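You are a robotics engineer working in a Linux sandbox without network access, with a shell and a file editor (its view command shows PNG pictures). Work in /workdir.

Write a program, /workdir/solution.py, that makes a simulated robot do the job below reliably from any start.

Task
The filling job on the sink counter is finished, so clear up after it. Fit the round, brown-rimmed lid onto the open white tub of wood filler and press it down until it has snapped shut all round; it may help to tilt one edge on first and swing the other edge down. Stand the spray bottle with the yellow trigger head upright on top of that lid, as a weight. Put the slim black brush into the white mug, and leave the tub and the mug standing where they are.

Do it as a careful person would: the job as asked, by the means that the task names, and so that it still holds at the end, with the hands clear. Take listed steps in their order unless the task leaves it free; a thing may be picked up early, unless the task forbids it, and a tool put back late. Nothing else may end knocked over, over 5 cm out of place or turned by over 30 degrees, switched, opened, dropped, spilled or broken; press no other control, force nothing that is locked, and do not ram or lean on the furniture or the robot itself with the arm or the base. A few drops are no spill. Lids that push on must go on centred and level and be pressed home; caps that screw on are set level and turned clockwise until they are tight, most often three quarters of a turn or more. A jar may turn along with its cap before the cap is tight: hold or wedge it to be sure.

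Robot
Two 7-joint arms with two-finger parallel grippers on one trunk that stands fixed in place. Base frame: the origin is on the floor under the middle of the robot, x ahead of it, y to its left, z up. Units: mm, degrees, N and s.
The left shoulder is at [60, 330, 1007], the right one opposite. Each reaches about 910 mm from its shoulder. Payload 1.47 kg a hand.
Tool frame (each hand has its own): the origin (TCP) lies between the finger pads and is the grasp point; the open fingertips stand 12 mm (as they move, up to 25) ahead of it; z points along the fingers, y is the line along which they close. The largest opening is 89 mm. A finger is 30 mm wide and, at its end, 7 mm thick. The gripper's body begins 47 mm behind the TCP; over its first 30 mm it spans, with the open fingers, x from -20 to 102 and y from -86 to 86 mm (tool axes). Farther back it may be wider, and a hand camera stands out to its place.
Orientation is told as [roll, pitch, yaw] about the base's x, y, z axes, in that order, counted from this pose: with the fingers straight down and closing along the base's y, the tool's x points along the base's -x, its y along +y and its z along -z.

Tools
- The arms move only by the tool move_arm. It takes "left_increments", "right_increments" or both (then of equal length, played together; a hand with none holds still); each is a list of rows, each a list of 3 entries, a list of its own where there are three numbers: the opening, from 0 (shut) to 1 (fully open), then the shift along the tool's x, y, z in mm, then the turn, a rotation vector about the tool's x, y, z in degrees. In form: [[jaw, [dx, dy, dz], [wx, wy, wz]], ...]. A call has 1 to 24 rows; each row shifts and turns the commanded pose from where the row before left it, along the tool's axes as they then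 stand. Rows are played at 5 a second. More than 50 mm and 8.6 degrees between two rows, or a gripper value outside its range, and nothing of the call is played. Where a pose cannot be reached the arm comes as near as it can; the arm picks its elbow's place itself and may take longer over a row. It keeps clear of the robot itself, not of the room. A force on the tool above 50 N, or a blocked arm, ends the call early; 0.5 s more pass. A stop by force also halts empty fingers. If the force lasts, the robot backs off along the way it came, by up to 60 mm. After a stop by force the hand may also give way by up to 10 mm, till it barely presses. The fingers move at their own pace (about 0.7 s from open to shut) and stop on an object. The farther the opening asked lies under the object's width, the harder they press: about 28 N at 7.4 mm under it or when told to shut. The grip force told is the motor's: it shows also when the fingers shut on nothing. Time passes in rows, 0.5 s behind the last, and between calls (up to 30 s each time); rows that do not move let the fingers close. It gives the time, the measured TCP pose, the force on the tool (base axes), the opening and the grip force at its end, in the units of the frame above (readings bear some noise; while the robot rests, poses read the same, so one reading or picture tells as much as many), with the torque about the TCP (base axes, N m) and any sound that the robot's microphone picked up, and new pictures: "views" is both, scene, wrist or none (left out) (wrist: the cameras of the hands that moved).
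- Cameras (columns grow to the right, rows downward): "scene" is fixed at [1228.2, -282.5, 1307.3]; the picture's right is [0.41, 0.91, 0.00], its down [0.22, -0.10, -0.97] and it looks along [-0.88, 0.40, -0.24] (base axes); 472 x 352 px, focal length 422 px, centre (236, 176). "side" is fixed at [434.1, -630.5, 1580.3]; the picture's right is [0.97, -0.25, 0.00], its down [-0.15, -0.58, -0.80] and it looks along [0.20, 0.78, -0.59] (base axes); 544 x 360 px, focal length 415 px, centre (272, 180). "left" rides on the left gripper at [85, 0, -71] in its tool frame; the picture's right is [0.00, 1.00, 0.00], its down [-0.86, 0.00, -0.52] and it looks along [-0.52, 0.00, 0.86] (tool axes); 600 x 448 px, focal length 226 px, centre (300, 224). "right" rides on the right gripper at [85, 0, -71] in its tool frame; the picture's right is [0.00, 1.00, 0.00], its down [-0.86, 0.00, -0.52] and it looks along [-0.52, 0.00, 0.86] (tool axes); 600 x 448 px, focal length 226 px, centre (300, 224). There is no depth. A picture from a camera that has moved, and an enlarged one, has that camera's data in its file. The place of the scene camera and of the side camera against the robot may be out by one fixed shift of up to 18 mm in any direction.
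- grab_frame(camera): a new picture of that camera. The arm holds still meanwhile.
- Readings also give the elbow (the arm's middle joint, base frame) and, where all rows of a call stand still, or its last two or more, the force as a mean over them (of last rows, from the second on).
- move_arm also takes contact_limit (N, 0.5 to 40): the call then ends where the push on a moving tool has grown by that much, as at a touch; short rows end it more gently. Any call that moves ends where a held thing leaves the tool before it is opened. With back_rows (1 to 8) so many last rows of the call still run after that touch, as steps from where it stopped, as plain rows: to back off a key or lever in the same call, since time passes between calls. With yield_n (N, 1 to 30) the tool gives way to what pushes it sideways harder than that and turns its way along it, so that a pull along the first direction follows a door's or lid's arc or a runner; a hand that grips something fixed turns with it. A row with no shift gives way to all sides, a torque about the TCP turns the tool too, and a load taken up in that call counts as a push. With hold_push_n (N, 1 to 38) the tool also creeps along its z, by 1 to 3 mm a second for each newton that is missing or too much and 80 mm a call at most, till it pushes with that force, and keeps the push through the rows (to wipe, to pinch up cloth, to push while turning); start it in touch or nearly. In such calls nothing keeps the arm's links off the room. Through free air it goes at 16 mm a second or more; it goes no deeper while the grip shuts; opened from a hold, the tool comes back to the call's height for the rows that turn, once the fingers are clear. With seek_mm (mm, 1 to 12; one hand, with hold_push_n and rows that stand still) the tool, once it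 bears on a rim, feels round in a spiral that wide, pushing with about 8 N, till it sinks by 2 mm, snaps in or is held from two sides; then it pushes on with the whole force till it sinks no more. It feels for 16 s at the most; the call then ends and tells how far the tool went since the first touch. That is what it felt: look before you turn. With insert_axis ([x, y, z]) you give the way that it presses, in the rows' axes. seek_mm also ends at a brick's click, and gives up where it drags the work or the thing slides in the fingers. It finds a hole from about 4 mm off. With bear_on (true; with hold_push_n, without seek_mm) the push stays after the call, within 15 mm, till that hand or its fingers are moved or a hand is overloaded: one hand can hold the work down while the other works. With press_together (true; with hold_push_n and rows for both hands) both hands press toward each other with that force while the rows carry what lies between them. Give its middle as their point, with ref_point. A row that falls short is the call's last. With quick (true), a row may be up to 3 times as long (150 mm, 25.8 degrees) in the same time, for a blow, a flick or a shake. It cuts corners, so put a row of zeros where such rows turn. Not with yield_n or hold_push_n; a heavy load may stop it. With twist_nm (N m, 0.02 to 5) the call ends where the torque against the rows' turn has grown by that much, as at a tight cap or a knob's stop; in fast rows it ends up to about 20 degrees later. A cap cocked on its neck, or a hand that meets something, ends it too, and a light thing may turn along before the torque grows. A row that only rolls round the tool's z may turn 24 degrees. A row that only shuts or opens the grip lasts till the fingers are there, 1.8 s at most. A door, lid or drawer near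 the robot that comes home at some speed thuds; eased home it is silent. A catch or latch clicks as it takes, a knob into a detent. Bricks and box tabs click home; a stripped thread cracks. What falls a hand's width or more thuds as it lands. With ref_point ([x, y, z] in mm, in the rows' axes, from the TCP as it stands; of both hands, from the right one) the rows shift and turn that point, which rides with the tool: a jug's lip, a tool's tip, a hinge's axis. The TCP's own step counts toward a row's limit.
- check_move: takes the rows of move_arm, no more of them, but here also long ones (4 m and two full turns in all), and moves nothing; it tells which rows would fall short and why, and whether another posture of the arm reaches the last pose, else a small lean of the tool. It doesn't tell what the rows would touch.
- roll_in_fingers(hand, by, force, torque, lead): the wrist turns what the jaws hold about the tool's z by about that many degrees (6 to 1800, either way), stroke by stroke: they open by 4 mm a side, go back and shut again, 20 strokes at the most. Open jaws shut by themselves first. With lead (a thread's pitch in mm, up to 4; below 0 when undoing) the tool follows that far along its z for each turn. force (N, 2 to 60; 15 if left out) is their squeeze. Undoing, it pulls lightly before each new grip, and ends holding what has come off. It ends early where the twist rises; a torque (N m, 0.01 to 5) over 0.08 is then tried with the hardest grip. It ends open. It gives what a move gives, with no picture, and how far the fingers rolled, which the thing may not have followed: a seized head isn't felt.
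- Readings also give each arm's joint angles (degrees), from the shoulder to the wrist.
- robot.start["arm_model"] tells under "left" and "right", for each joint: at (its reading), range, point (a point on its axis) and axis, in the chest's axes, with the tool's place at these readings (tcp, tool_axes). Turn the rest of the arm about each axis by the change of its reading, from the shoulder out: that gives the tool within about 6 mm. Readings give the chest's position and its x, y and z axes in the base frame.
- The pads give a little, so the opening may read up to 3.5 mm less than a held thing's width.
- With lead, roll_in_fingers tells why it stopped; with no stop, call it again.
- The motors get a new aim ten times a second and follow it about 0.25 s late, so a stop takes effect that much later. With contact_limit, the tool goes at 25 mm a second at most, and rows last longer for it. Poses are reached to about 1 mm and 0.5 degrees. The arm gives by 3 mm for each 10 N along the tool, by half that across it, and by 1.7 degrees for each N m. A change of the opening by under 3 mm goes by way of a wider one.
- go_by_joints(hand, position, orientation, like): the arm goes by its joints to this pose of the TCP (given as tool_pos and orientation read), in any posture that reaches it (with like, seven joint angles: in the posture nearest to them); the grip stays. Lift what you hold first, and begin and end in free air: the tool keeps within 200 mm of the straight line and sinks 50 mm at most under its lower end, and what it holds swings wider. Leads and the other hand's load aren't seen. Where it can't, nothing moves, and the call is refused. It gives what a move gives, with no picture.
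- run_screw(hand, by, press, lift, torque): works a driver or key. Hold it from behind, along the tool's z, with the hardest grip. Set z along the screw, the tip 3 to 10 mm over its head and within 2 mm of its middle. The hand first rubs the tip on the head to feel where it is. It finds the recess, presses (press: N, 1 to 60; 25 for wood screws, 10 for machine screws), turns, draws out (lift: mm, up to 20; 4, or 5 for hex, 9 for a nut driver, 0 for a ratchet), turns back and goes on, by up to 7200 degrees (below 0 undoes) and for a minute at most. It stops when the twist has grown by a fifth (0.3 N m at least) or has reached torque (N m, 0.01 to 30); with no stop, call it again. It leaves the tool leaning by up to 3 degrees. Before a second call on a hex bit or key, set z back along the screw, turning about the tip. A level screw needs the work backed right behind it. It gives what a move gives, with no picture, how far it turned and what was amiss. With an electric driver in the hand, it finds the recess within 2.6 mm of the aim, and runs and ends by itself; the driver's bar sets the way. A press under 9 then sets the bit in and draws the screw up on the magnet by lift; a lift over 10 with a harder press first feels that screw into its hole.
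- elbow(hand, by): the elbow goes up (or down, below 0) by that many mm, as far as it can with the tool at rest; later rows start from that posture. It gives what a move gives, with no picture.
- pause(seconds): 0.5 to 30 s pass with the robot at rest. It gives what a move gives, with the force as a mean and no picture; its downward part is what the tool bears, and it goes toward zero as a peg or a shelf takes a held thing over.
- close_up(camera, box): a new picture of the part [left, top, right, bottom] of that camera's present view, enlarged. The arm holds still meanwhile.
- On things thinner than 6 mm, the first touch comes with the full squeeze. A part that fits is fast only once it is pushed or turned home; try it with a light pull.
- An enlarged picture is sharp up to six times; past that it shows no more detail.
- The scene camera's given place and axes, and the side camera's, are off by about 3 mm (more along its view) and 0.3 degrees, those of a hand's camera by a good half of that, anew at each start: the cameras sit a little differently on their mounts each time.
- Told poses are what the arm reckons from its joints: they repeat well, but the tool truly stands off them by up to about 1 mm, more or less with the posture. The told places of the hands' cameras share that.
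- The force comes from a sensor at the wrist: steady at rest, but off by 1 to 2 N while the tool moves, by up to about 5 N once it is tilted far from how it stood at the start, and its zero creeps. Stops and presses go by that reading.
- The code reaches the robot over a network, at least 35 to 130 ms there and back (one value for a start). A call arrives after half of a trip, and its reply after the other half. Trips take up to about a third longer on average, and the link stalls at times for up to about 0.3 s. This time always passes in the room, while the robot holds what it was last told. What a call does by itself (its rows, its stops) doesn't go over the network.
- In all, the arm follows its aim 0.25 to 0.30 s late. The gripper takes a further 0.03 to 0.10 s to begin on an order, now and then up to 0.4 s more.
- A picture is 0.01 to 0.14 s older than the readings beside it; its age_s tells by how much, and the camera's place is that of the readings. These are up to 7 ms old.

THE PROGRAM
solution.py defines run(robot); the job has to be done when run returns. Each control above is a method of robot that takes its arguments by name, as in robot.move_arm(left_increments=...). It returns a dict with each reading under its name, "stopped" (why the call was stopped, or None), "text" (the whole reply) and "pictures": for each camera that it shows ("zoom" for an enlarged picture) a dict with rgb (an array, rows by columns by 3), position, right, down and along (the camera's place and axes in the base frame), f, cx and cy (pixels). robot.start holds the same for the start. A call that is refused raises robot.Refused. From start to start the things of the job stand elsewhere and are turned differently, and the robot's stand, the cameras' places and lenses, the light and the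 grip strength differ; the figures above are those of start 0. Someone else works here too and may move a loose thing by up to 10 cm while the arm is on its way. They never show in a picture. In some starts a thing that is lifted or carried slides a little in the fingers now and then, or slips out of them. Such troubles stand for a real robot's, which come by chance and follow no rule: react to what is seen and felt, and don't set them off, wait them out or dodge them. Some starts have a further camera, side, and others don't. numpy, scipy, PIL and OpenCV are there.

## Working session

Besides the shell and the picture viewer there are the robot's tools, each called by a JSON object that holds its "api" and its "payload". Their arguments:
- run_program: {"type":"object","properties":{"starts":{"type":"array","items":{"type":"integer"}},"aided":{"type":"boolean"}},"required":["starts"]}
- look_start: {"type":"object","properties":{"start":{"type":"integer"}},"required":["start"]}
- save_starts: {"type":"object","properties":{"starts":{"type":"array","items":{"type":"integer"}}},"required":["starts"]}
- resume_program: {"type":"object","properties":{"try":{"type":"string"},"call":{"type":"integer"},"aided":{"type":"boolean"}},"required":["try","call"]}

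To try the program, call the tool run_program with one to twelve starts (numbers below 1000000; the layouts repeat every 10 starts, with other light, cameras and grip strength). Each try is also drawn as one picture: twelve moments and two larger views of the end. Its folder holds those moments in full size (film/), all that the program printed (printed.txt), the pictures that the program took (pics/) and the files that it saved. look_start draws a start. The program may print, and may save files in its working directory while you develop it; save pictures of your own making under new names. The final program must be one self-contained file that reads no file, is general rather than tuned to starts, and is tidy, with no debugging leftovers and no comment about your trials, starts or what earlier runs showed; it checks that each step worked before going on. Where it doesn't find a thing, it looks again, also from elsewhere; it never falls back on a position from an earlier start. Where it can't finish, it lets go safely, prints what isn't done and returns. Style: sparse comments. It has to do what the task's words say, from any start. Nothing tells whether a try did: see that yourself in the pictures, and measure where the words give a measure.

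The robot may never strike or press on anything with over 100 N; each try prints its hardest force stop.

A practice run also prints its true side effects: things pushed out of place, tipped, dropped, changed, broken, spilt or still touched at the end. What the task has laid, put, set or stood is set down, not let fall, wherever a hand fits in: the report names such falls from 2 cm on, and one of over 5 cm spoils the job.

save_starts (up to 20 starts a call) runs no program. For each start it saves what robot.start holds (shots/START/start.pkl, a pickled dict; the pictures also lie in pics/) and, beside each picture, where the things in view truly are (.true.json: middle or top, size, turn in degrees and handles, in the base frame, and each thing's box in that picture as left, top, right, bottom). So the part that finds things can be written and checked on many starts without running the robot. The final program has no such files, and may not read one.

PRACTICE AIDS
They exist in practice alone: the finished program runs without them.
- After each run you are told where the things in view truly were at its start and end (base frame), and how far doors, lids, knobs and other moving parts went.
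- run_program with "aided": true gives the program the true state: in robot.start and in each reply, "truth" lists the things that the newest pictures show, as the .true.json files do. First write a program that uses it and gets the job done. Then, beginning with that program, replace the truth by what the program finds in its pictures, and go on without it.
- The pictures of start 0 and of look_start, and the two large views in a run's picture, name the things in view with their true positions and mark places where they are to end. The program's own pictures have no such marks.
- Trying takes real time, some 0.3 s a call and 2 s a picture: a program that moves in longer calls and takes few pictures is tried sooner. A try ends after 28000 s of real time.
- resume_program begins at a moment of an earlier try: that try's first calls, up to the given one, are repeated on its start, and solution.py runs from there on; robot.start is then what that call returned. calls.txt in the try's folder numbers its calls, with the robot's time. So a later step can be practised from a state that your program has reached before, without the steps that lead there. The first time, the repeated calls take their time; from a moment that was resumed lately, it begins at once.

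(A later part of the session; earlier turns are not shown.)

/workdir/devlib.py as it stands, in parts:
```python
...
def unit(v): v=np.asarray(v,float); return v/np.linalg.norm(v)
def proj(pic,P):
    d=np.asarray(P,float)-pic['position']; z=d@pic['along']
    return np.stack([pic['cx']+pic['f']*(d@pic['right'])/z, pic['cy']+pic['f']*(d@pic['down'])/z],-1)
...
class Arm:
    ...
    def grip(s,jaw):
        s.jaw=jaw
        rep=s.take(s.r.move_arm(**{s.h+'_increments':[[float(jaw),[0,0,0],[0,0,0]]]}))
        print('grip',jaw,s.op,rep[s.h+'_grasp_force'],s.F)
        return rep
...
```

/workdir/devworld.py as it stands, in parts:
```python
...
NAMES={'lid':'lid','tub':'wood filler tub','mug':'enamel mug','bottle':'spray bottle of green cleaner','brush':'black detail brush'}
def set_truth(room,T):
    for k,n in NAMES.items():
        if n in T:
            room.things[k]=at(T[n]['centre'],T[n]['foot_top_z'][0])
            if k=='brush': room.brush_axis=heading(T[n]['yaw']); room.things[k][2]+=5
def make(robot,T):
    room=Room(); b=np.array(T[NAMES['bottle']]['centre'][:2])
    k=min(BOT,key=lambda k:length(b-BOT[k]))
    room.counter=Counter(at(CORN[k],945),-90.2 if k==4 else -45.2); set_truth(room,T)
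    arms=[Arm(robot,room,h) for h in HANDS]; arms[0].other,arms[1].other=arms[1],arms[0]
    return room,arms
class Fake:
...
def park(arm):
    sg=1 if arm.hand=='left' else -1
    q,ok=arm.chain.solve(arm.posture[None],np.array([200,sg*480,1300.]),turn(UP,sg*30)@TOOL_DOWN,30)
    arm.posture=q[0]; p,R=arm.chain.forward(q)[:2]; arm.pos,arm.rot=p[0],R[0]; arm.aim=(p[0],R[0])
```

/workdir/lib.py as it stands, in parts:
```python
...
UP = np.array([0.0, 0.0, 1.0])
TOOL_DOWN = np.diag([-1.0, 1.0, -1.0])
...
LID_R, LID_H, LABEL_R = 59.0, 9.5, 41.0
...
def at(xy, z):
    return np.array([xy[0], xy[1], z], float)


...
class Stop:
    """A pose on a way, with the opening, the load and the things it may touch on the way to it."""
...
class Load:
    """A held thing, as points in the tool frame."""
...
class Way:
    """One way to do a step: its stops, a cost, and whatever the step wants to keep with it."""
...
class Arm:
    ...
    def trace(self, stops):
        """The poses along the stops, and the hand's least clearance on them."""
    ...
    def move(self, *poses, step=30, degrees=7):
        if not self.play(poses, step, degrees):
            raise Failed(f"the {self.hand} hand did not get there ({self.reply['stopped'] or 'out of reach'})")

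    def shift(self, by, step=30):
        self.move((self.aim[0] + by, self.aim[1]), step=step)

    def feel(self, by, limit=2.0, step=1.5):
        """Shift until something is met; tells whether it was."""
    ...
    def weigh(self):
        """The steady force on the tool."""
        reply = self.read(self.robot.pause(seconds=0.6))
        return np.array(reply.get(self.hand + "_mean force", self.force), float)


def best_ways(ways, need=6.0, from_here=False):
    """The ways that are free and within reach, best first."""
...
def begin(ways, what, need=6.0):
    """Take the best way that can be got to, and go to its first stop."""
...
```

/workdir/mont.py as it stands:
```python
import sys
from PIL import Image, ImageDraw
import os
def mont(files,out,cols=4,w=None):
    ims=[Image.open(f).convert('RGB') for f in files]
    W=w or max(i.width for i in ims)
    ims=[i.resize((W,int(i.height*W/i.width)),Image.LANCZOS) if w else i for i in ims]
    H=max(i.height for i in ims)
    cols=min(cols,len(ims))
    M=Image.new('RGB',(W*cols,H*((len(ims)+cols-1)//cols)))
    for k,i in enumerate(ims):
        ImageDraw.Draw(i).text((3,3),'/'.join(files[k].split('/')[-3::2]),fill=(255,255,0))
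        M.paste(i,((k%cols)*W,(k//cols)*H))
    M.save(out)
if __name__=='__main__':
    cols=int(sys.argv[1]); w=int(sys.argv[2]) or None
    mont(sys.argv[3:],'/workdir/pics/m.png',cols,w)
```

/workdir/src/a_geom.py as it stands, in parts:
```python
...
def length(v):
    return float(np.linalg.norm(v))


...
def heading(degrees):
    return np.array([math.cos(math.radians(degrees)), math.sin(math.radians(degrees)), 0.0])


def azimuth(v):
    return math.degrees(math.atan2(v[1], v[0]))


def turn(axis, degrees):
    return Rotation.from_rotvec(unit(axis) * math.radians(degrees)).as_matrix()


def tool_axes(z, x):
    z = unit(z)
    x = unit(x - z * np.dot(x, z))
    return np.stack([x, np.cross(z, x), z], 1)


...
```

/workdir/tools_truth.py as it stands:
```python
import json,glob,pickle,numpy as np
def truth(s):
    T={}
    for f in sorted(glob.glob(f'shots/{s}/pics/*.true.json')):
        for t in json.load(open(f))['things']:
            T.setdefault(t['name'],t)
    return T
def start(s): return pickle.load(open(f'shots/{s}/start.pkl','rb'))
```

```bash
cd /workdir; cat > t_pinch.py <<'E'
from devworld import *
from tools_truth import *
import time
np.set_printoptions(precision=0,suppress=True)
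def ring(c,r,n=12): return np.array([c+heading(a)*r for a in np.arange(0,360,360/n)])
for s in (4,):
    room,arms=make(Fake(start(s)),truth(s)); C=room.counter; lid=room.things['lid']; tub=room.things['tub']
    for a in arms: park(a)
    print((lid-C.corner)@C.edge)
    for s0 in (120,170,220,260,300,340):
     for arm in arms:
      for side in (-1,1):
        line=''
        for al in (-60,-52,-45,-37,-30,-15,0,30,45,60):
            ways=[]
            spot=C.corner+C.edge*s0+C.inward*18; room.things['lid']=spot
            z=turn(UP,al)@C.inward; R=tool_axes(z,np.cross(UP,z)*side)
            g=turn(UP,al*.5)@C.inward
            p=spot-g*(LID_R-10)-z*22+UP*4.7
            load=Load('lid',np.vstack([ring(spot,59),ring(spot+UP*9,59)]),(p,R))
            up=UP*130+C.inward*40
            tilt=turn(np.cross(UP,g),15)
            st=[Stop(p-g*30,R,30),Stop(p,R,30,('lid',)),Stop(p+UP*30,R,10,('counter',),load),Stop(p+up,R,10,(),load),Stop(tub+UP*130+(p-spot),R,10,(),load),Stop(tub+UP*100+tilt@(p-spot),tilt@R,10,('tub',),load)]
            w=Way(arm,st); r=best_ways([w],3); r2=best_ways([Way(arm,st[:4])],3)
            line+=' %3d:%3.0f/%3.0f/%3.0f'%(al,arm.trace(st)[1],r2[0].worth-r2[0].merit if r2 else -99,r[0].worth-r[0].merit if r else -99)
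        print(s0,arm.hand[0],'%2d'%side,line.replace('-99','   '))
E
time python3 t_pinch.py
```

```text
122.21340487954751
120 r -1  -60:  4/ 14/ 14 -52:-12/   /    -45:-30/   /    -37:-49/   /    -30:-49/   /    -15:-49/   /      0:-53/   /     30:-50/   /     45:-27/   /     60:  2/   /   
120 r  1  -60:-14/   /    -52:-14/   /    -45:  0/   /    -37:  6/   /    -30:-12/   /    -15:-45/   /      0:-55/   /     30:-46/   /     45:-49/   /     60:-41/   /   
120 l -1  -60:  4/ 31/    -52:-12/   /    -45:-32/   /    -37:-51/   /    -30:-68/   /    -15:-54/   /      0:-66/   /     30:-56/   /     45:-27/   /     60:  2/   /   
120 l  1  -60:-14/   /    -52:-14/   /    -45:  0/   /    -37: -1/   /    -30:-14/   /    -15:-45/   /      0:-71/   /     30:-59/   /     45:-60/   /     60:-47/   /   
170 r -1  -60:  4/ 33/ 13 -52:  7/ 26/ 26 -45:  9/ 16/ 16 -37: -3/   /    -30:-20/   /    -15:-49/   /      0:-49/   /     30:-51/   /     45:-50/   /     60:-22/   /   
170 r  1  -60:-14/   /    -52:-14/   /    -45:  0/   /    -37: 11/ 34/ 34 -30: 13/ 23/ 23 -15: -1/   /      0:-38/   /     30:-53/   /     45:-45/   /     60:-49/   /   
170 l -1  -60:  4/ 31/    -52:  7/ 31/    -45:  9/ 34/    -37: -8/   /    -30:-25/   /    -15:-61/   /      0:-49/   /     30:-66/   /     45:-51/   /     60:-22/   /   
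170 l  1  -60:-14/   /    -52:-14/   /    -45:  0/   /    -37: 11/ 34/    -30: 13/ 32/    -15: -3/   /      0:-38/   /     30:-60/   /     45:-53/   /     60:-51/   /   
220 r -1  -60:  4/ 33/ 15 -52:  7/ 33/ 33 -45:  9/ 32/ 33 -37: 11/ 30/ 29 -30: 13/ 19/ 20 -15: -8/   /      0:-46/   /     30:-57/   /     45:-52/   /     60:-46/   /   
220 r  1  -60:-14/   /    -52:-14/   /    -45:  0/   /    -37: 11/ 36/ 36 -30: 13/ 36/ 36 -15: 18/ 24/ 21   0: 10/   /     30:-59/   /     45:-49/   /     60:-38/   /   
220 l -1  -60:  4/ 31/    -52:  7/ 32/    -45:  9/ 31/    -37: 11/ 34/    -30: 13/ 34/    -15:-17/   /      0:-46/   /     30:-57/   /     45:-52/   /     60:-46/   /   
220 l  1  -60:-14/   /    -52:-14/   /    -45:  0/   /    -37: 11/ 34/    -30: 13/ 28/    -15: 18/ 31/      0: 10/   /     30:-59/   /     45:-49/   /     60:-38/   /   
260 r -1  -60:  4/ 33/ 15 -52:  7/ 33/ 33 -45:  9/ 33/ 33 -37: 11/ 32/ 32 -30: 13/ 33/ 32 -15: 18/ 19/ 14   0: -6/   /     30:-33/   /     45:-44/   /     60:-43/   /   
260 r  1  -60:-14/   /    -52:-14/   /    -45:  0/   /    -37: 11/ 36/ 36 -30: 13/ 36/ 36 -15: 18/ 32/ 28   0: 20/ 21/     30:-31/   /     45:-43/   /     60:-46/   /   
260 l -1  -60:  4/ 32/    -52:  7/ 31/    -45:  9/ 34/    -37: 11/ 34/    -30: 13/ 34/    -15: 18/ 33/      0: -9/   /     30:-34/   /     45:-44/   /     60:-43/   /   
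260 l  1  -60:-14/   /    -52:-14/   /    -45:  0/   /    -37: 11/ 34/    -30: 13/ 32/    -15: 18/ 30/      0: 20/ 32/     30:-31/   /     45:-43/   /     60:-46/   /   
300 r -1  -60:  4/ 33/ 14 -52:  7/ 33/ 33 -45:  9/ 33/ 33 -37: 11/ 33/ 32 -30: 13/ 33/ 32 -15: 18/ 32/ 27   0: 20/ 17/ 16  30:  7/   /     45:-16/   /     60:-21/   /   
300 r  1  -60:-14/   /    -52:-14/   /    -45:  0/   /    -37: 11/ 36/ 36 -30: 13/ 36/ 36 -15: 18/ 36/ 29   0: 20/ 26/ 19  30:  9/   /     45:-16/   /     60:-20/   /   
300 l -1  -60:  4/ 31/    -52:  7/ 32/    -45:  9/ 31/    -37: 11/ 31/    -30: 13/ 34/    -15: 18/ 31/      0: 20/ 31/     30: -0/   /     45:-20/   /     60:-21/   /   
300 l  1  -60:-14/   /    -52:-14/   /    -45:  0/   /    -37: 11/ 34/    -30: 13/ 34/    -15: 18/ 28/      0: 20/ 29/     30:  9/   /     45:-16/   /     60:-20/   /   
340 r -1  -60:  4/ 33/ 14 -52:  7/ 33/ 33 -45:  9/ 32/ 33 -37: 11/ 33/ 32 -30: 13/  9/ 33 -15: 17/ 32/ 29   0: 17/ 32/ 18  30: 13/   /     45:  0/   /     60:-14/   /   
340 r  1  -60:-14/   /    -52:-14/   /    -45:  0/   /    -37: 11/ 36/ 36 -30: 13/ 36/ 36 -15: 17/ 36/ 29   0: 17/ 31/ 21  30: 13/   /     45:  9/   /     60:  4/   /   
340 l -1  -60:  4/ 31/    -52:  7/ 32/    -45:  9/ 33/    -37: 11/ 34/    -30: 13/ 34/    -15: 17/ 33/      0: 17/ 31/     30: 13/   /     45:  0/   /     60:-14/   /   
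340 l  1  -60:-14/   /    -52:-14/   /    -45:  0/   /    -37: 11/ 34/    -30: 13/ 34/    -15: 17/ 32/      0: 17/ 31/     30: 13/   /     45:  9/   /     60:  4/   /   
real	0m18.609s
user	0m18.716s
sys	0m0.072s
```

```bash
cd /workdir; cat >> devworld.py <<'E'
import devlib
np.set_printoptions(precision=1,suppress=True)
def tr(reply): return {t['name']:t for t in reply['truth']}
def ring(c,r,n=12): return np.array([c+heading(a)*r for a in np.arange(0,360,360/n)])
def snap(robot,P,r,label,cams=('scene','side'),names=('lid','tub')):
    for c in cams:
        if c in robot.start['pictures']:
            pic=robot.start['pictures'][c]; u=devlib.proj(pic,P); H,W=pic['rgb'].shape[:2]; s=pic['f']*r/((np.asarray(P)-pic['position'])@pic['along'])
            sx=min(s*W/H,W/2); sy=sx*H/W
            cx=np.clip(u[0],sx,W-sx); cy=np.clip(u[1],sy,H-sy)
            rep=robot.close_up(camera=c,box=[int(cx-sx),int(cy-sy),int(cx+sx),int(cy+sy)])
    T=tr(rep)
    print(label,[(n,T[NAMES[n]]['centre'],T[NAMES[n]]['tilt'],T[NAMES[n]]['foot_top_z']) for n in names if NAMES[n] in T])
    return T
def extra(rep):
    return [l for l in rep['text'].split('\n') if not l.startswith(('left_','right_','clock','chest','left joints','right joints'))]
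def rest(arm):
    sg=1 if arm.hand=='left' else -1
    begin([Way(arm,[Stop(np.array([x,sg*y,1300.]),turn(UP,sg*yaw)@TOOL_DOWN,arm.asked)]) for x in (200,280) for y in (330,420,500) for yaw in (0,30)],'rest',25)
def tip_ways(arms,points,lift=35,touch=('lid',)):
    ways=[]
    for arm in arms:
        out=unit(at(points[0]-arm.chain.shoulder,0))
        for lean in (0,15,30):
            for yaw in range(-90,91,30):
                R=turn(np.cross(UP,out),-lean)@turn(UP,azimuth(out)+yaw)@TOOL_DOWN
                low=max(np.array([[x,y,24.8] for x in(-15,15) for y in (-7,7)])@-R[2]); off=-R[:,2]*24.8; off[2]=low
                st=[Stop(points[0]+off+UP*lift,R,0)]+[Stop(p+off,R,0,touch) for p in points]+[Stop(points[-1]+off+UP*lift,R,0,touch)]
                ways.append(Way(arm,st,lean*.3+abs(yaw)*.03,off=off))
    return ways
E
cat > solution.py <<'E'
import sys
sys.path.insert(0,'/workdir')
from devworld import *
def run(robot):
    room,arms=make(robot,tr(robot.start)); C=room.counter; a,b=arms
    rest(b)
    lid=room.things['lid']; tub=room.things['tub']
    spot=C.corner+C.edge*((lid-C.corner)@C.edge)+C.inward*20
    for k in range(4):
        lid=room.things['lid']
        if length(spot-lid)<3: break
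        top=UP*9.4+C.inward*12
        w=begin(tip_ways([a],[lid+top,spot+top]),'drag')
        a.shift(-UP*28); print(a.feel(-UP*15),a.pos,w.stops[1].pose[0]); a.shift(-UP*5.5); print(a.force)
        a.shift(spot-lid,step=6); print(a.force); a.shift(UP*40)
        set_truth(room,snap(robot,spot,100,'dragged',('scene',)))
    spot=room.things['lid']
    ways=[]
    for side in (-1,1):
      for al in (-30,-15,0):
            z=turn(UP,al)@C.inward; R=tool_axes(z,np.cross(UP,z)*side)
            g=z
            p=spot-g*(LID_R-11)-z*25+UP*5.2
            load=Load('lid',np.vstack([ring(spot,59),ring(spot+UP*9,59)]),(p,R))
            up=UP*130+C.inward*40
            tilt=turn(np.cross(UP,g),15)
            st=[Stop(p-g*35,R,30),Stop(p,R,30,('lid',)),Stop(p+UP*30,R,10,('counter',),load),Stop(p+up,R,10,(),load),Stop(tub+UP*130+(p-spot),R,10,(),load),Stop(tub+UP*100+tilt@(p-spot),tilt@R,10,('tub',),load)]
            ways.append(Way(a,st,g=g,p=p,R=R))
    w=begin(ways,'pinch'); g,p,R=w.g,w.p,w.R; print(g,np.degrees(a.posture))
    a.move(w.stops[1].pose,step=8); print(a.force)
    print(a.grip(0),a.force,a.reply['right_grasp_force']); snap(robot,spot,100,'pinched'); robot.grab_frame(camera='right')
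    a.move(w.stops[2].pose,step=8); a.move(w.stops[3].pose,w.stops[4].pose,step=20); print(a.opening,a.force)
    snap(robot,tub+UP*100,100,'over'); robot.grab_frame(camera='right')
    hinge=spot+g*55+UP*8; rim=tub+UP*89+g*55
    def pose(deg,over,high):
        t=turn(np.cross(UP,g),deg); return rim+g*over+UP*high+t@(p-hinge),t@R
    a.move(pose(18,5,25),step=10,degrees=4); a.move(pose(18,5,10),step=5); print(a.weigh(),a.reply['right_moment'])
    for h in (6,4,2,0,-2):
        a.move(pose(18,5,h),step=2); print(h,a.weigh(),a.reply['right_moment'],a.opening)
    snap(robot,tub+UP*100,100,'hooked')
    for o in (3,1,0,-1,-2):
        a.move(pose(18,o,1),step=2); print(o,a.weigh(),a.reply['right_moment'],a.opening)
    a.move(pose(18,0.5,1))
    for d in (15,13,11):
        a.move(pose(d,0.5,1),degrees=1); print(d,a.weigh(),a.reply['right_moment'],a.opening)
    snap(robot,tub+UP*100,100,'swung')
    a.shift(UP*2); print(a.grip(17),a.force); snap(robot,tub+UP*100,100,'opened',('scene',))
    a.shift(-a.aim[1][:,2]*25,step=3); print(extra(a.reply)); snap(robot,tub+UP*100,100,'released')
    a.shift(-g*20+UP*50)
    room.things['lid']=tub+UP*85
    w=begin(tip_ways([a],[tub+UP*94],touch=('lid','tub')),'press')
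    a.shift(-UP*20); print(a.feel(-UP*25),a.pos-w.off-tub)
    for k in range(8):
        a.shift(-UP*3.5,step=1.5); print(a.pos-w.off-tub,a.force,extra(a.reply))
    snap(robot,tub+UP*100,100,'pressing')
    a.shift(UP*70); snap(robot,tub+UP*100,100,'pressed')
E
```

```text
(no output)
```

{"api": "run_program", "payload": {"starts": [7], "aided": true}}

```text
start 7: the program ran to its end; ended at 95 s after 92 calls; force stops 0; side effects: none; picture: runs/009_start7/film.png
truly, at the start (base frame, mm): wood filler tub middle [714.0, -143.0, 990.0], turned 45.0 degrees; spray bottle of green cleaner middle [695.0, 175.0, 1064.0], turned -45.0 degrees; lid middle [613.0, -245.0, 950.0], turned -45.0 degrees; black detail brush middle [658.0, -60.0, 949.0], turned 51.0 degrees; enamel mug middle [774.0, 27.0, 985.0], turned -42.0 degrees; spray trigger middle [675.0, 195.0, 1196.0], turned to -0.0 degrees (shut 0.0, open 18.0); spray head middle [690.0, 180.0, 1100.0], turned -45.0 degrees
truly, at the end (base frame, mm): wood filler tub middle [711.0, -142.0, 990.0], turned 45.0 degrees; spray bottle of green cleaner middle [695.0, 175.0, 1064.0], turned -45.0 degrees; lid middle [711.0, -142.0, 1033.0], turned -46.0 degrees; black detail brush middle [658.0, -60.0, 949.0], turned 51.0 degrees; enamel mug middle [774.0, 27.0, 985.0], turned -42.0 degrees; spray head middle [690.0, 180.0, 1100.0], turned -45.0 degrees; swing spout middle [1024.0, -288.0, 1069.0], turned to 0.0 degrees (shut -35.0, open 70.0); spray trigger middle [675.0, 195.0, 1196.0], turned to -0.0 degrees (shut 0.0, open 18.0); hot tap middle [1061.0, -213.0, 999.0], turned to 0.0 degrees (shut 0.0, open 85.0)
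truly, parts that move: spray trigger turns from 0 (shut) to 18 (open) degrees: -0 at the start, -0 to -0 on the way, -0 at the end; swing spout turns from -35 (shut) to 70 (open) degrees: 0 at the start, 0 to 0 on the way, 0 at the end; hot tap turns from 0 (shut) to 85 (open) degrees: 0 at the start, 0 to 0 on the way, 0 at the end
True [ 625.3 -247.1  978.8] [ 624.8 -247.1  979.2]
[-1.  -0.2  6.7]
[ 2.4 -1.   7.9]
dragged [('lid', [522.0, -228.0, 950.0], 0, [945.0, 955.0]), ('tub', [714.0, -143.0, 990.0], 0, [945.0, 1034.0])]
True [ 534.5 -230.1  978.9] [ 533.8 -230.1  979.2]
[ 1.2 -0.3  7.3]
[ 2.1 -0.3  7.7]
dragged [('lid', [515.0, -227.0, 950.0], 0, [945.0, 955.0]), ('tub', [714.0, -143.0, 990.0], 0, [945.0, 1034.0])]
[ 0.9 -0.4  0. ] [  19.3   -1.6   42.4  157.2  -92.4   87.7 -113.8]
[-0.4  3.1 -2.8]
9.6 [-0.7  3.2 -3.1] 28.0
pinched [('lid', [515.0, -227.0, 950.0], 0, [945.0, 956.0]), ('tub', [714.0, -143.0, 990.0], 0, [945.0, 1034.0])]
9.6 [-0.5  2.8 -2.5]
over [('lid', [713.0, -143.0, 1080.0], 1, [1074.0, 1085.0]), ('tub', [714.0, -143.0, 990.0], 0, [945.0, 1034.0])]
[-0.4  2.5 -2.6] [-0.3, -0.35, -0.3]
6 [-0.4  2.5 -2.6] [-0.29, -0.36, -0.26] 9.6
4 [-0.5  2.3 -2.6] [-0.28, -0.34, -0.26] 9.6
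2 [-0.5  2.4 -2.3] [-0.27, -0.28, -0.28] 9.6
0 [-0.1  2.4 -0.6] [-0.39, -0.55, -0.27] 9.6
-2 [ 0.1  2.4 -0.3] [-0.39, -0.56, -0.29] 9.6
hooked [('lid', [719.0, -146.0, 1048.0], 17, [1021.0, 1075.0]), ('tub', [714.0, -143.0, 990.0], 0, [945.0, 1034.0])]
3 [-0.3  2.6 -2.6] [-0.3, -0.34, -0.3] 9.6
1 [ 1.8  2.1 -2.9] [-0.33, -0.45, -0.27] 9.6
0 [ 1.8  2.  -2.9] [-0.33, -0.46, -0.3] 9.6
-1 [ 0.   2.  -2.7] [-0.28, -0.36, -0.25] 9.6
-2 [ 1.5  2.1 -2.8] [-0.29, -0.39, -0.26] 9.6
15 [-0.6  2.2 -2.5] [-0.24, -0.32, -0.23] 9.6
13 [-0.6  2.9 -2.8] [-0.29, -0.37, -0.34] 9.6
11 [-0.4  2.5 -2.8] [-0.27, -0.36, -0.29] 9.6
swung [('lid', [714.0, -143.0, 1044.0], 11, [1024.0, 1063.0]), ('tub', [711.0, -142.0, 990.0], 0, [945.0, 1034.0])]
16.4 [-0.3  2.7 -2.7]
opened [('lid', [714.0, -143.0, 1042.0], 11, [1024.0, 1061.0]), ('tub', [711.0, -142.0, 990.0], 0, [945.0, 1034.0])]
[]
released [('lid', [711.0, -142.0, 1034.0], 0, [1030.0, 1039.0]), ('tub', [711.0, -142.0, 990.0], 0, [945.0, 1034.0])]
True [ 0.5 -0.3 93.5]
[ 0.6 -0.3 93.1] [-0.3  0.2  3.7] []
[ 0.4 -0.2 92.3] [-0.5 -0.1  7.3] []
[ 0.3 -0.3 92.1] [-0.7  0.2 11.9] []
[-0.1 -0.4 91.7] [ 1.1  0.8 14.2] []
[-0.1 -0.8 91.3] [ 0.3  0.  17.8] ['heard: snap']
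[-0.2 -0.8 91.3] [-0.2 -0.5 22.2] []
[-0.2 -0.8 91.3] [-0.6 -1.  25.7] []
[-0.3 -0.9 91.2] [-1.3 -1.4 30.2] []
pressing [('lid', [711.0, -142.0, 1033.0], 0, [1028.0, 1038.0]), ('tub', [711.0, -142.0, 990.0], 0, [945.0, 1034.0])]
pressed [('lid', [711.0, -142.0, 1033.0], 0, [1028.0, 1038.0]), ('tub', [711.0, -142.0, 990.0], 0, [945.0, 1034.0])]
```

```bash
cd /workdir; ls; ls src runs/009_start7/pics | grep -v json | tr '\n' ' '; python3 mont.py 5 430 $(ls runs/009_start7/pics/*zoom.png | tail -n +3) runs/009_start7/pics/0[1-9]*right.png
```

```text
__pycache__
build.sh
devlib.py
devworld.py
lib.py
mont.py
pics
roommap.py
runs
shots
solution.py
src
start0
t_counter.py
t_pinch.py
tools_truth.py
vis.py
runs/009_start7/pics: 000_left.png 000_right.png 000_scene.png 000_side.png 011_zoom.png 019_zoom.png 029_zoom.png 030_zoom.png 031_right.png 035_zoom.png 036_zoom.png 037_right.png 053_zoom.png 054_zoom.png 075_zoom.png 076_zoom.png 080_zoom.png 082_zoom.png 083_zoom.png 104_zoom.png 105_zoom.png 107_zoom.png 108_zoom.png  src: __pycache__ a_geom.py b_room.py c_vision.py d_motion.py 
```

View /workdir/pics/m.png

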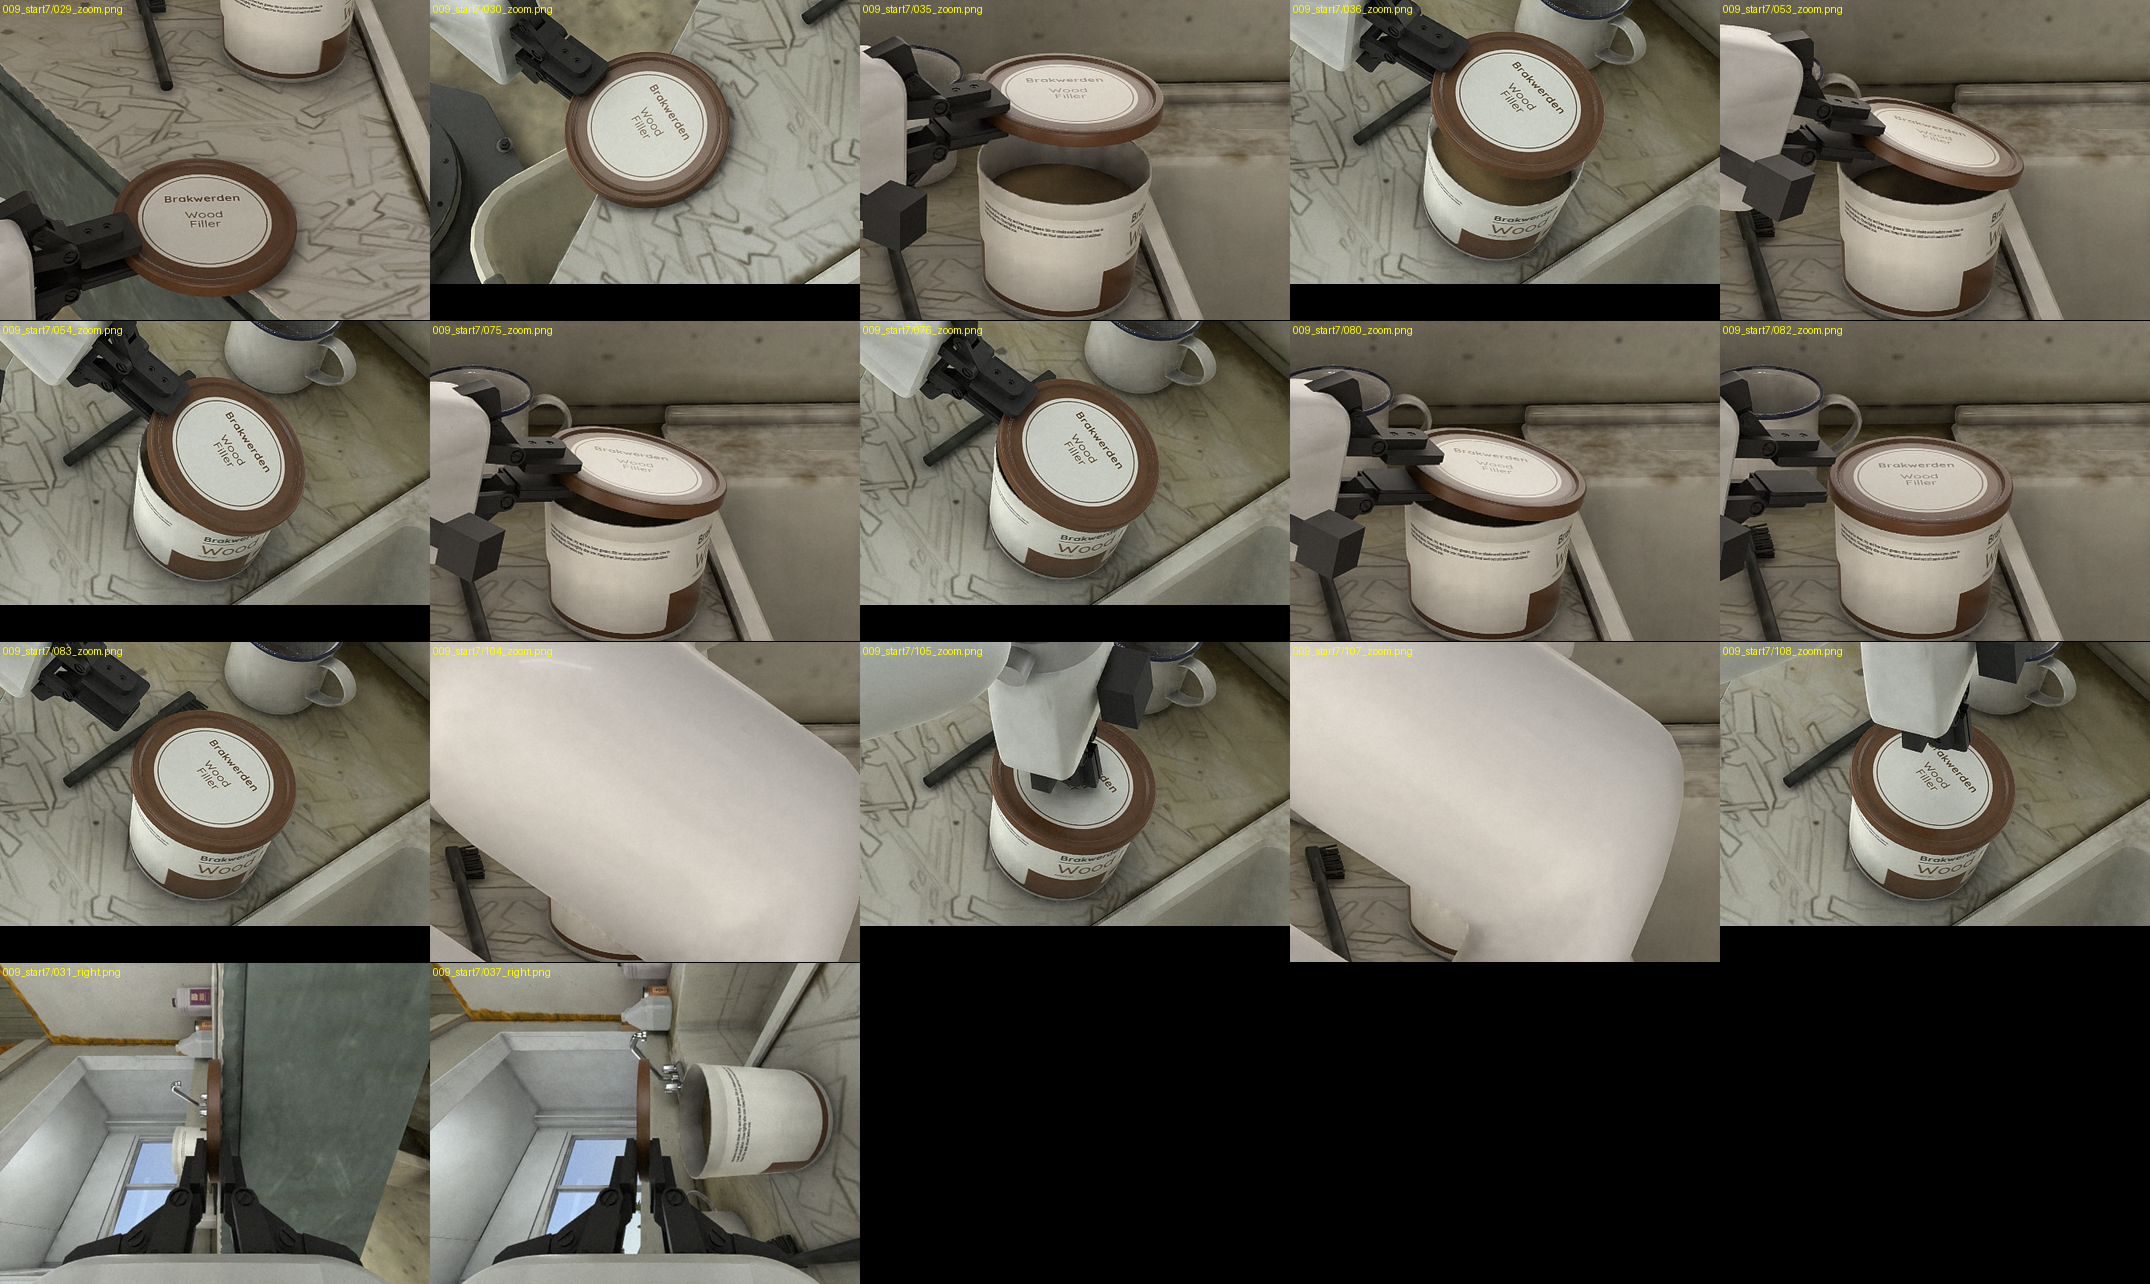

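```bash
cd /workdir; sed -n '24,34p' runs/009_start7/calls.txt; cat > solution.py <<'E'
import sys,pickle,json
sys.path.insert(0,'/workdir')
from devworld import *
def run(robot):
    print([k for k in robot.start if not k.startswith(('left','right'))])
    S=pickle.load(open('/workdir/shots/7/start.pkl','rb'))
    lat,alo=json.load(open('/workdir/arg.json'))
    robot.start.setdefault('arm_model',S['arm_model']); robot.start['pictures']=S['pictures']
    for k in S: robot.start.setdefault(k,S[k])
    if len(json.dumps(robot.start['right_tool_pos'])): robot.start.update({k:v for k,v in robot.pause(seconds=.5).items() if k not in('pictures',)})
    T={t['name']:t for t in json.load(open('/workdir/shots/7/pics/000_scene.true.json'))['things']}
    room,arms=make(robot,T); C=room.counter; a,b=arms; a.asked=0
    tub=room.things['tub']; p,R=a.aim; g=unit(at(R[:,2],0)); spot=p+g*(25+48)-UP*5.2
    hinge=spot+g*55+UP*5; rim=tub+UP*89+g*55+np.cross(UP,g)*lat+g*alo
    def pose(deg,over,high):
        t=turn(np.cross(UP,g),deg); return rim+g*over+UP*high+t@(p-hinge),t@R
    a.move(pose(20,8,22),step=10,degrees=4); a.move(pose(20,8,-1),step=3); print(a.force,a.reply['right_moment'])
    a.move(pose(20,1.5,0.5),step=1.5); print(a.force,a.reply['right_moment'])
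    a.move(pose(10,1,0.5),degrees=1.5); print(a.force,a.reply['right_moment'])
    snap(robot,tub+UP*100,100,'swung',('side',))
    a.shift(UP*2); a.grip(17)
    a.shift(-a.aim[1][:,2]*25,step=3); print(extra(a.reply)); T=snap(robot,tub+UP*100,100,'released',('side',))
    a.shift(-g*20+UP*50); set_truth(room,T); tub=room.things['tub']
    w=begin(tip_ways([a],[tub+UP*94],touch=('lid','tub')),'press')
    a.shift(-UP*25)
    for off in ([0,0,0],[35,0,0],[0,35,0],[-35,0,0],[0,-35,0]):
        a.move((tub+UP*101+off+w.off,a.aim[1])); a.feel(-UP*15); h0=(a.pos-w.off-tub)[2]
        a.shift(-UP*24,step=2.5); print(off,round(h0,1),a.pos-w.off-tub,a.force,extra(a.reply)); a.shift(UP*32)
    a.shift(UP*70); snap(robot,tub+UP*100,100,'pressed',('side',))
E
echo "[6,0]" > arg.json
```

```text
24 31.6 s close_up
25 31.6 s close_up
26 31.7 s grab_frame
27 33.1 s move_arm
28 36.9 s move_arm
29 37.0 s close_up
30 37.0 s close_up
31 37.1 s grab_frame
32 38.7 s move_arm
33 39.9 s move_arm
34 41.0 s pause
```

{"api": "resume_program", "payload": {"try": "009_start7", "call": 31, "aided": true}}

```text
start 7: the program ran to its end; ended at 91 s after 39 calls; force stops 0; side effects: none; picture: runs/010_start7/film.png
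truly, at the start (base frame, mm): wood filler tub middle [714.0, -143.0, 990.0], turned 45.0 degrees; spray bottle of green cleaner middle [695.0, 175.0, 1064.0], turned -45.0 degrees; lid middle [613.0, -245.0, 950.0], turned -45.0 degrees; black detail brush middle [658.0, -60.0, 949.0], turned 51.0 degrees; enamel mug middle [774.0, 27.0, 985.0], turned -42.0 degrees; spray trigger middle [675.0, 195.0, 1196.0], turned to -0.0 degrees (shut 0.0, open 18.0); spray head middle [690.0, 180.0, 1100.0], turned -45.0 degrees
truly, at the end (base frame, mm): wood filler tub middle [713.0, -141.0, 990.0], turned 45.0 degrees; spray bottle of green cleaner middle [695.0, 175.0, 1064.0], turned -45.0 degrees; lid middle [719.0, -135.0, 1037.0], turned -44.0 degrees; black detail brush middle [658.0, -60.0, 949.0], turned 51.0 degrees; enamel mug middle [774.0, 27.0, 985.0], turned -42.0 degrees; swing spout middle [1024.0, -288.0, 1069.0], turned to 0.0 degrees (shut -35.0, open 70.0); spray head middle [690.0, 180.0, 1100.0], turned -45.0 degrees; spray trigger middle [675.0, 195.0, 1196.0], turned to -0.0 degrees (shut 0.0, open 18.0); hot tap middle [1061.0, -213.0, 999.0], turned to 0.0 degrees (shut 0.0, open 85.0)
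truly, parts that move: spray trigger turns from 0 (shut) to 18 (open) degrees: -0 at the start, -0 to -0 on the way, -0 at the end; swing spout turns from -35 (shut) to 70 (open) degrees: 0 at the start, 0 to 0 on the way, 0 at the end; hot tap turns from 0 (shut) to 85 (open) degrees: 0 at the start, 0 to 0 on the way, 0 at the end; cold tap turns from 0 (shut) to 85 (open) degrees: 0 at the start, 0 to 0 on the way, 0 at the end
['stopped', 'text', 'clock', 'chest position', 'chest axes', 'taken', 'truth', 'pictures', 'arm_model']
[-0.2  2.3 -2.3] [-0.28, -0.28, -0.27]
[ 1.3  0.8 -2.7] [-0.43, -0.5, -0.35]
[0.1 2.2 0.1] [-0.42, -0.46, -0.33]
swung [('lid', [718.0, -137.0, 1045.0], 10, [1027.0, 1063.0]), ('tub', [713.0, -141.0, 990.0], 0, [945.0, 1034.0])]
[]
released [('lid', [718.0, -138.0, 1037.0], 6, [1026.0, 1049.0]), ('tub', [713.0, -141.0, 990.0], 0, [945.0, 1034.0])]
[0, 0, 0] 98.0 [ 0.2  0.2 96.5] [-1.8 -2.4 25.4] []
[35, 0, 0] 95.2 [35.2 -0.7 94. ] [-1.2 -1.3 25.5] []
[0, 35, 0] 96.1 [ 0.4 35.8 94.5] [-1.1 -0.5 24.9] []
[-35, 0, 0] 97.8 [-33.5   0.7  96.6] [-5.7 -3.4 29. ] []
[0, -35, 0] 97.9 [  1.6 -34.9  96.7] [-3.3 -1.9 27.1] []
pressed [('lid', [719.0, -135.0, 1037.0], 6, [1026.0, 1049.0]), ('tub', [713.0, -141.0, 990.0], 0, [945.0, 1034.0])]
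```

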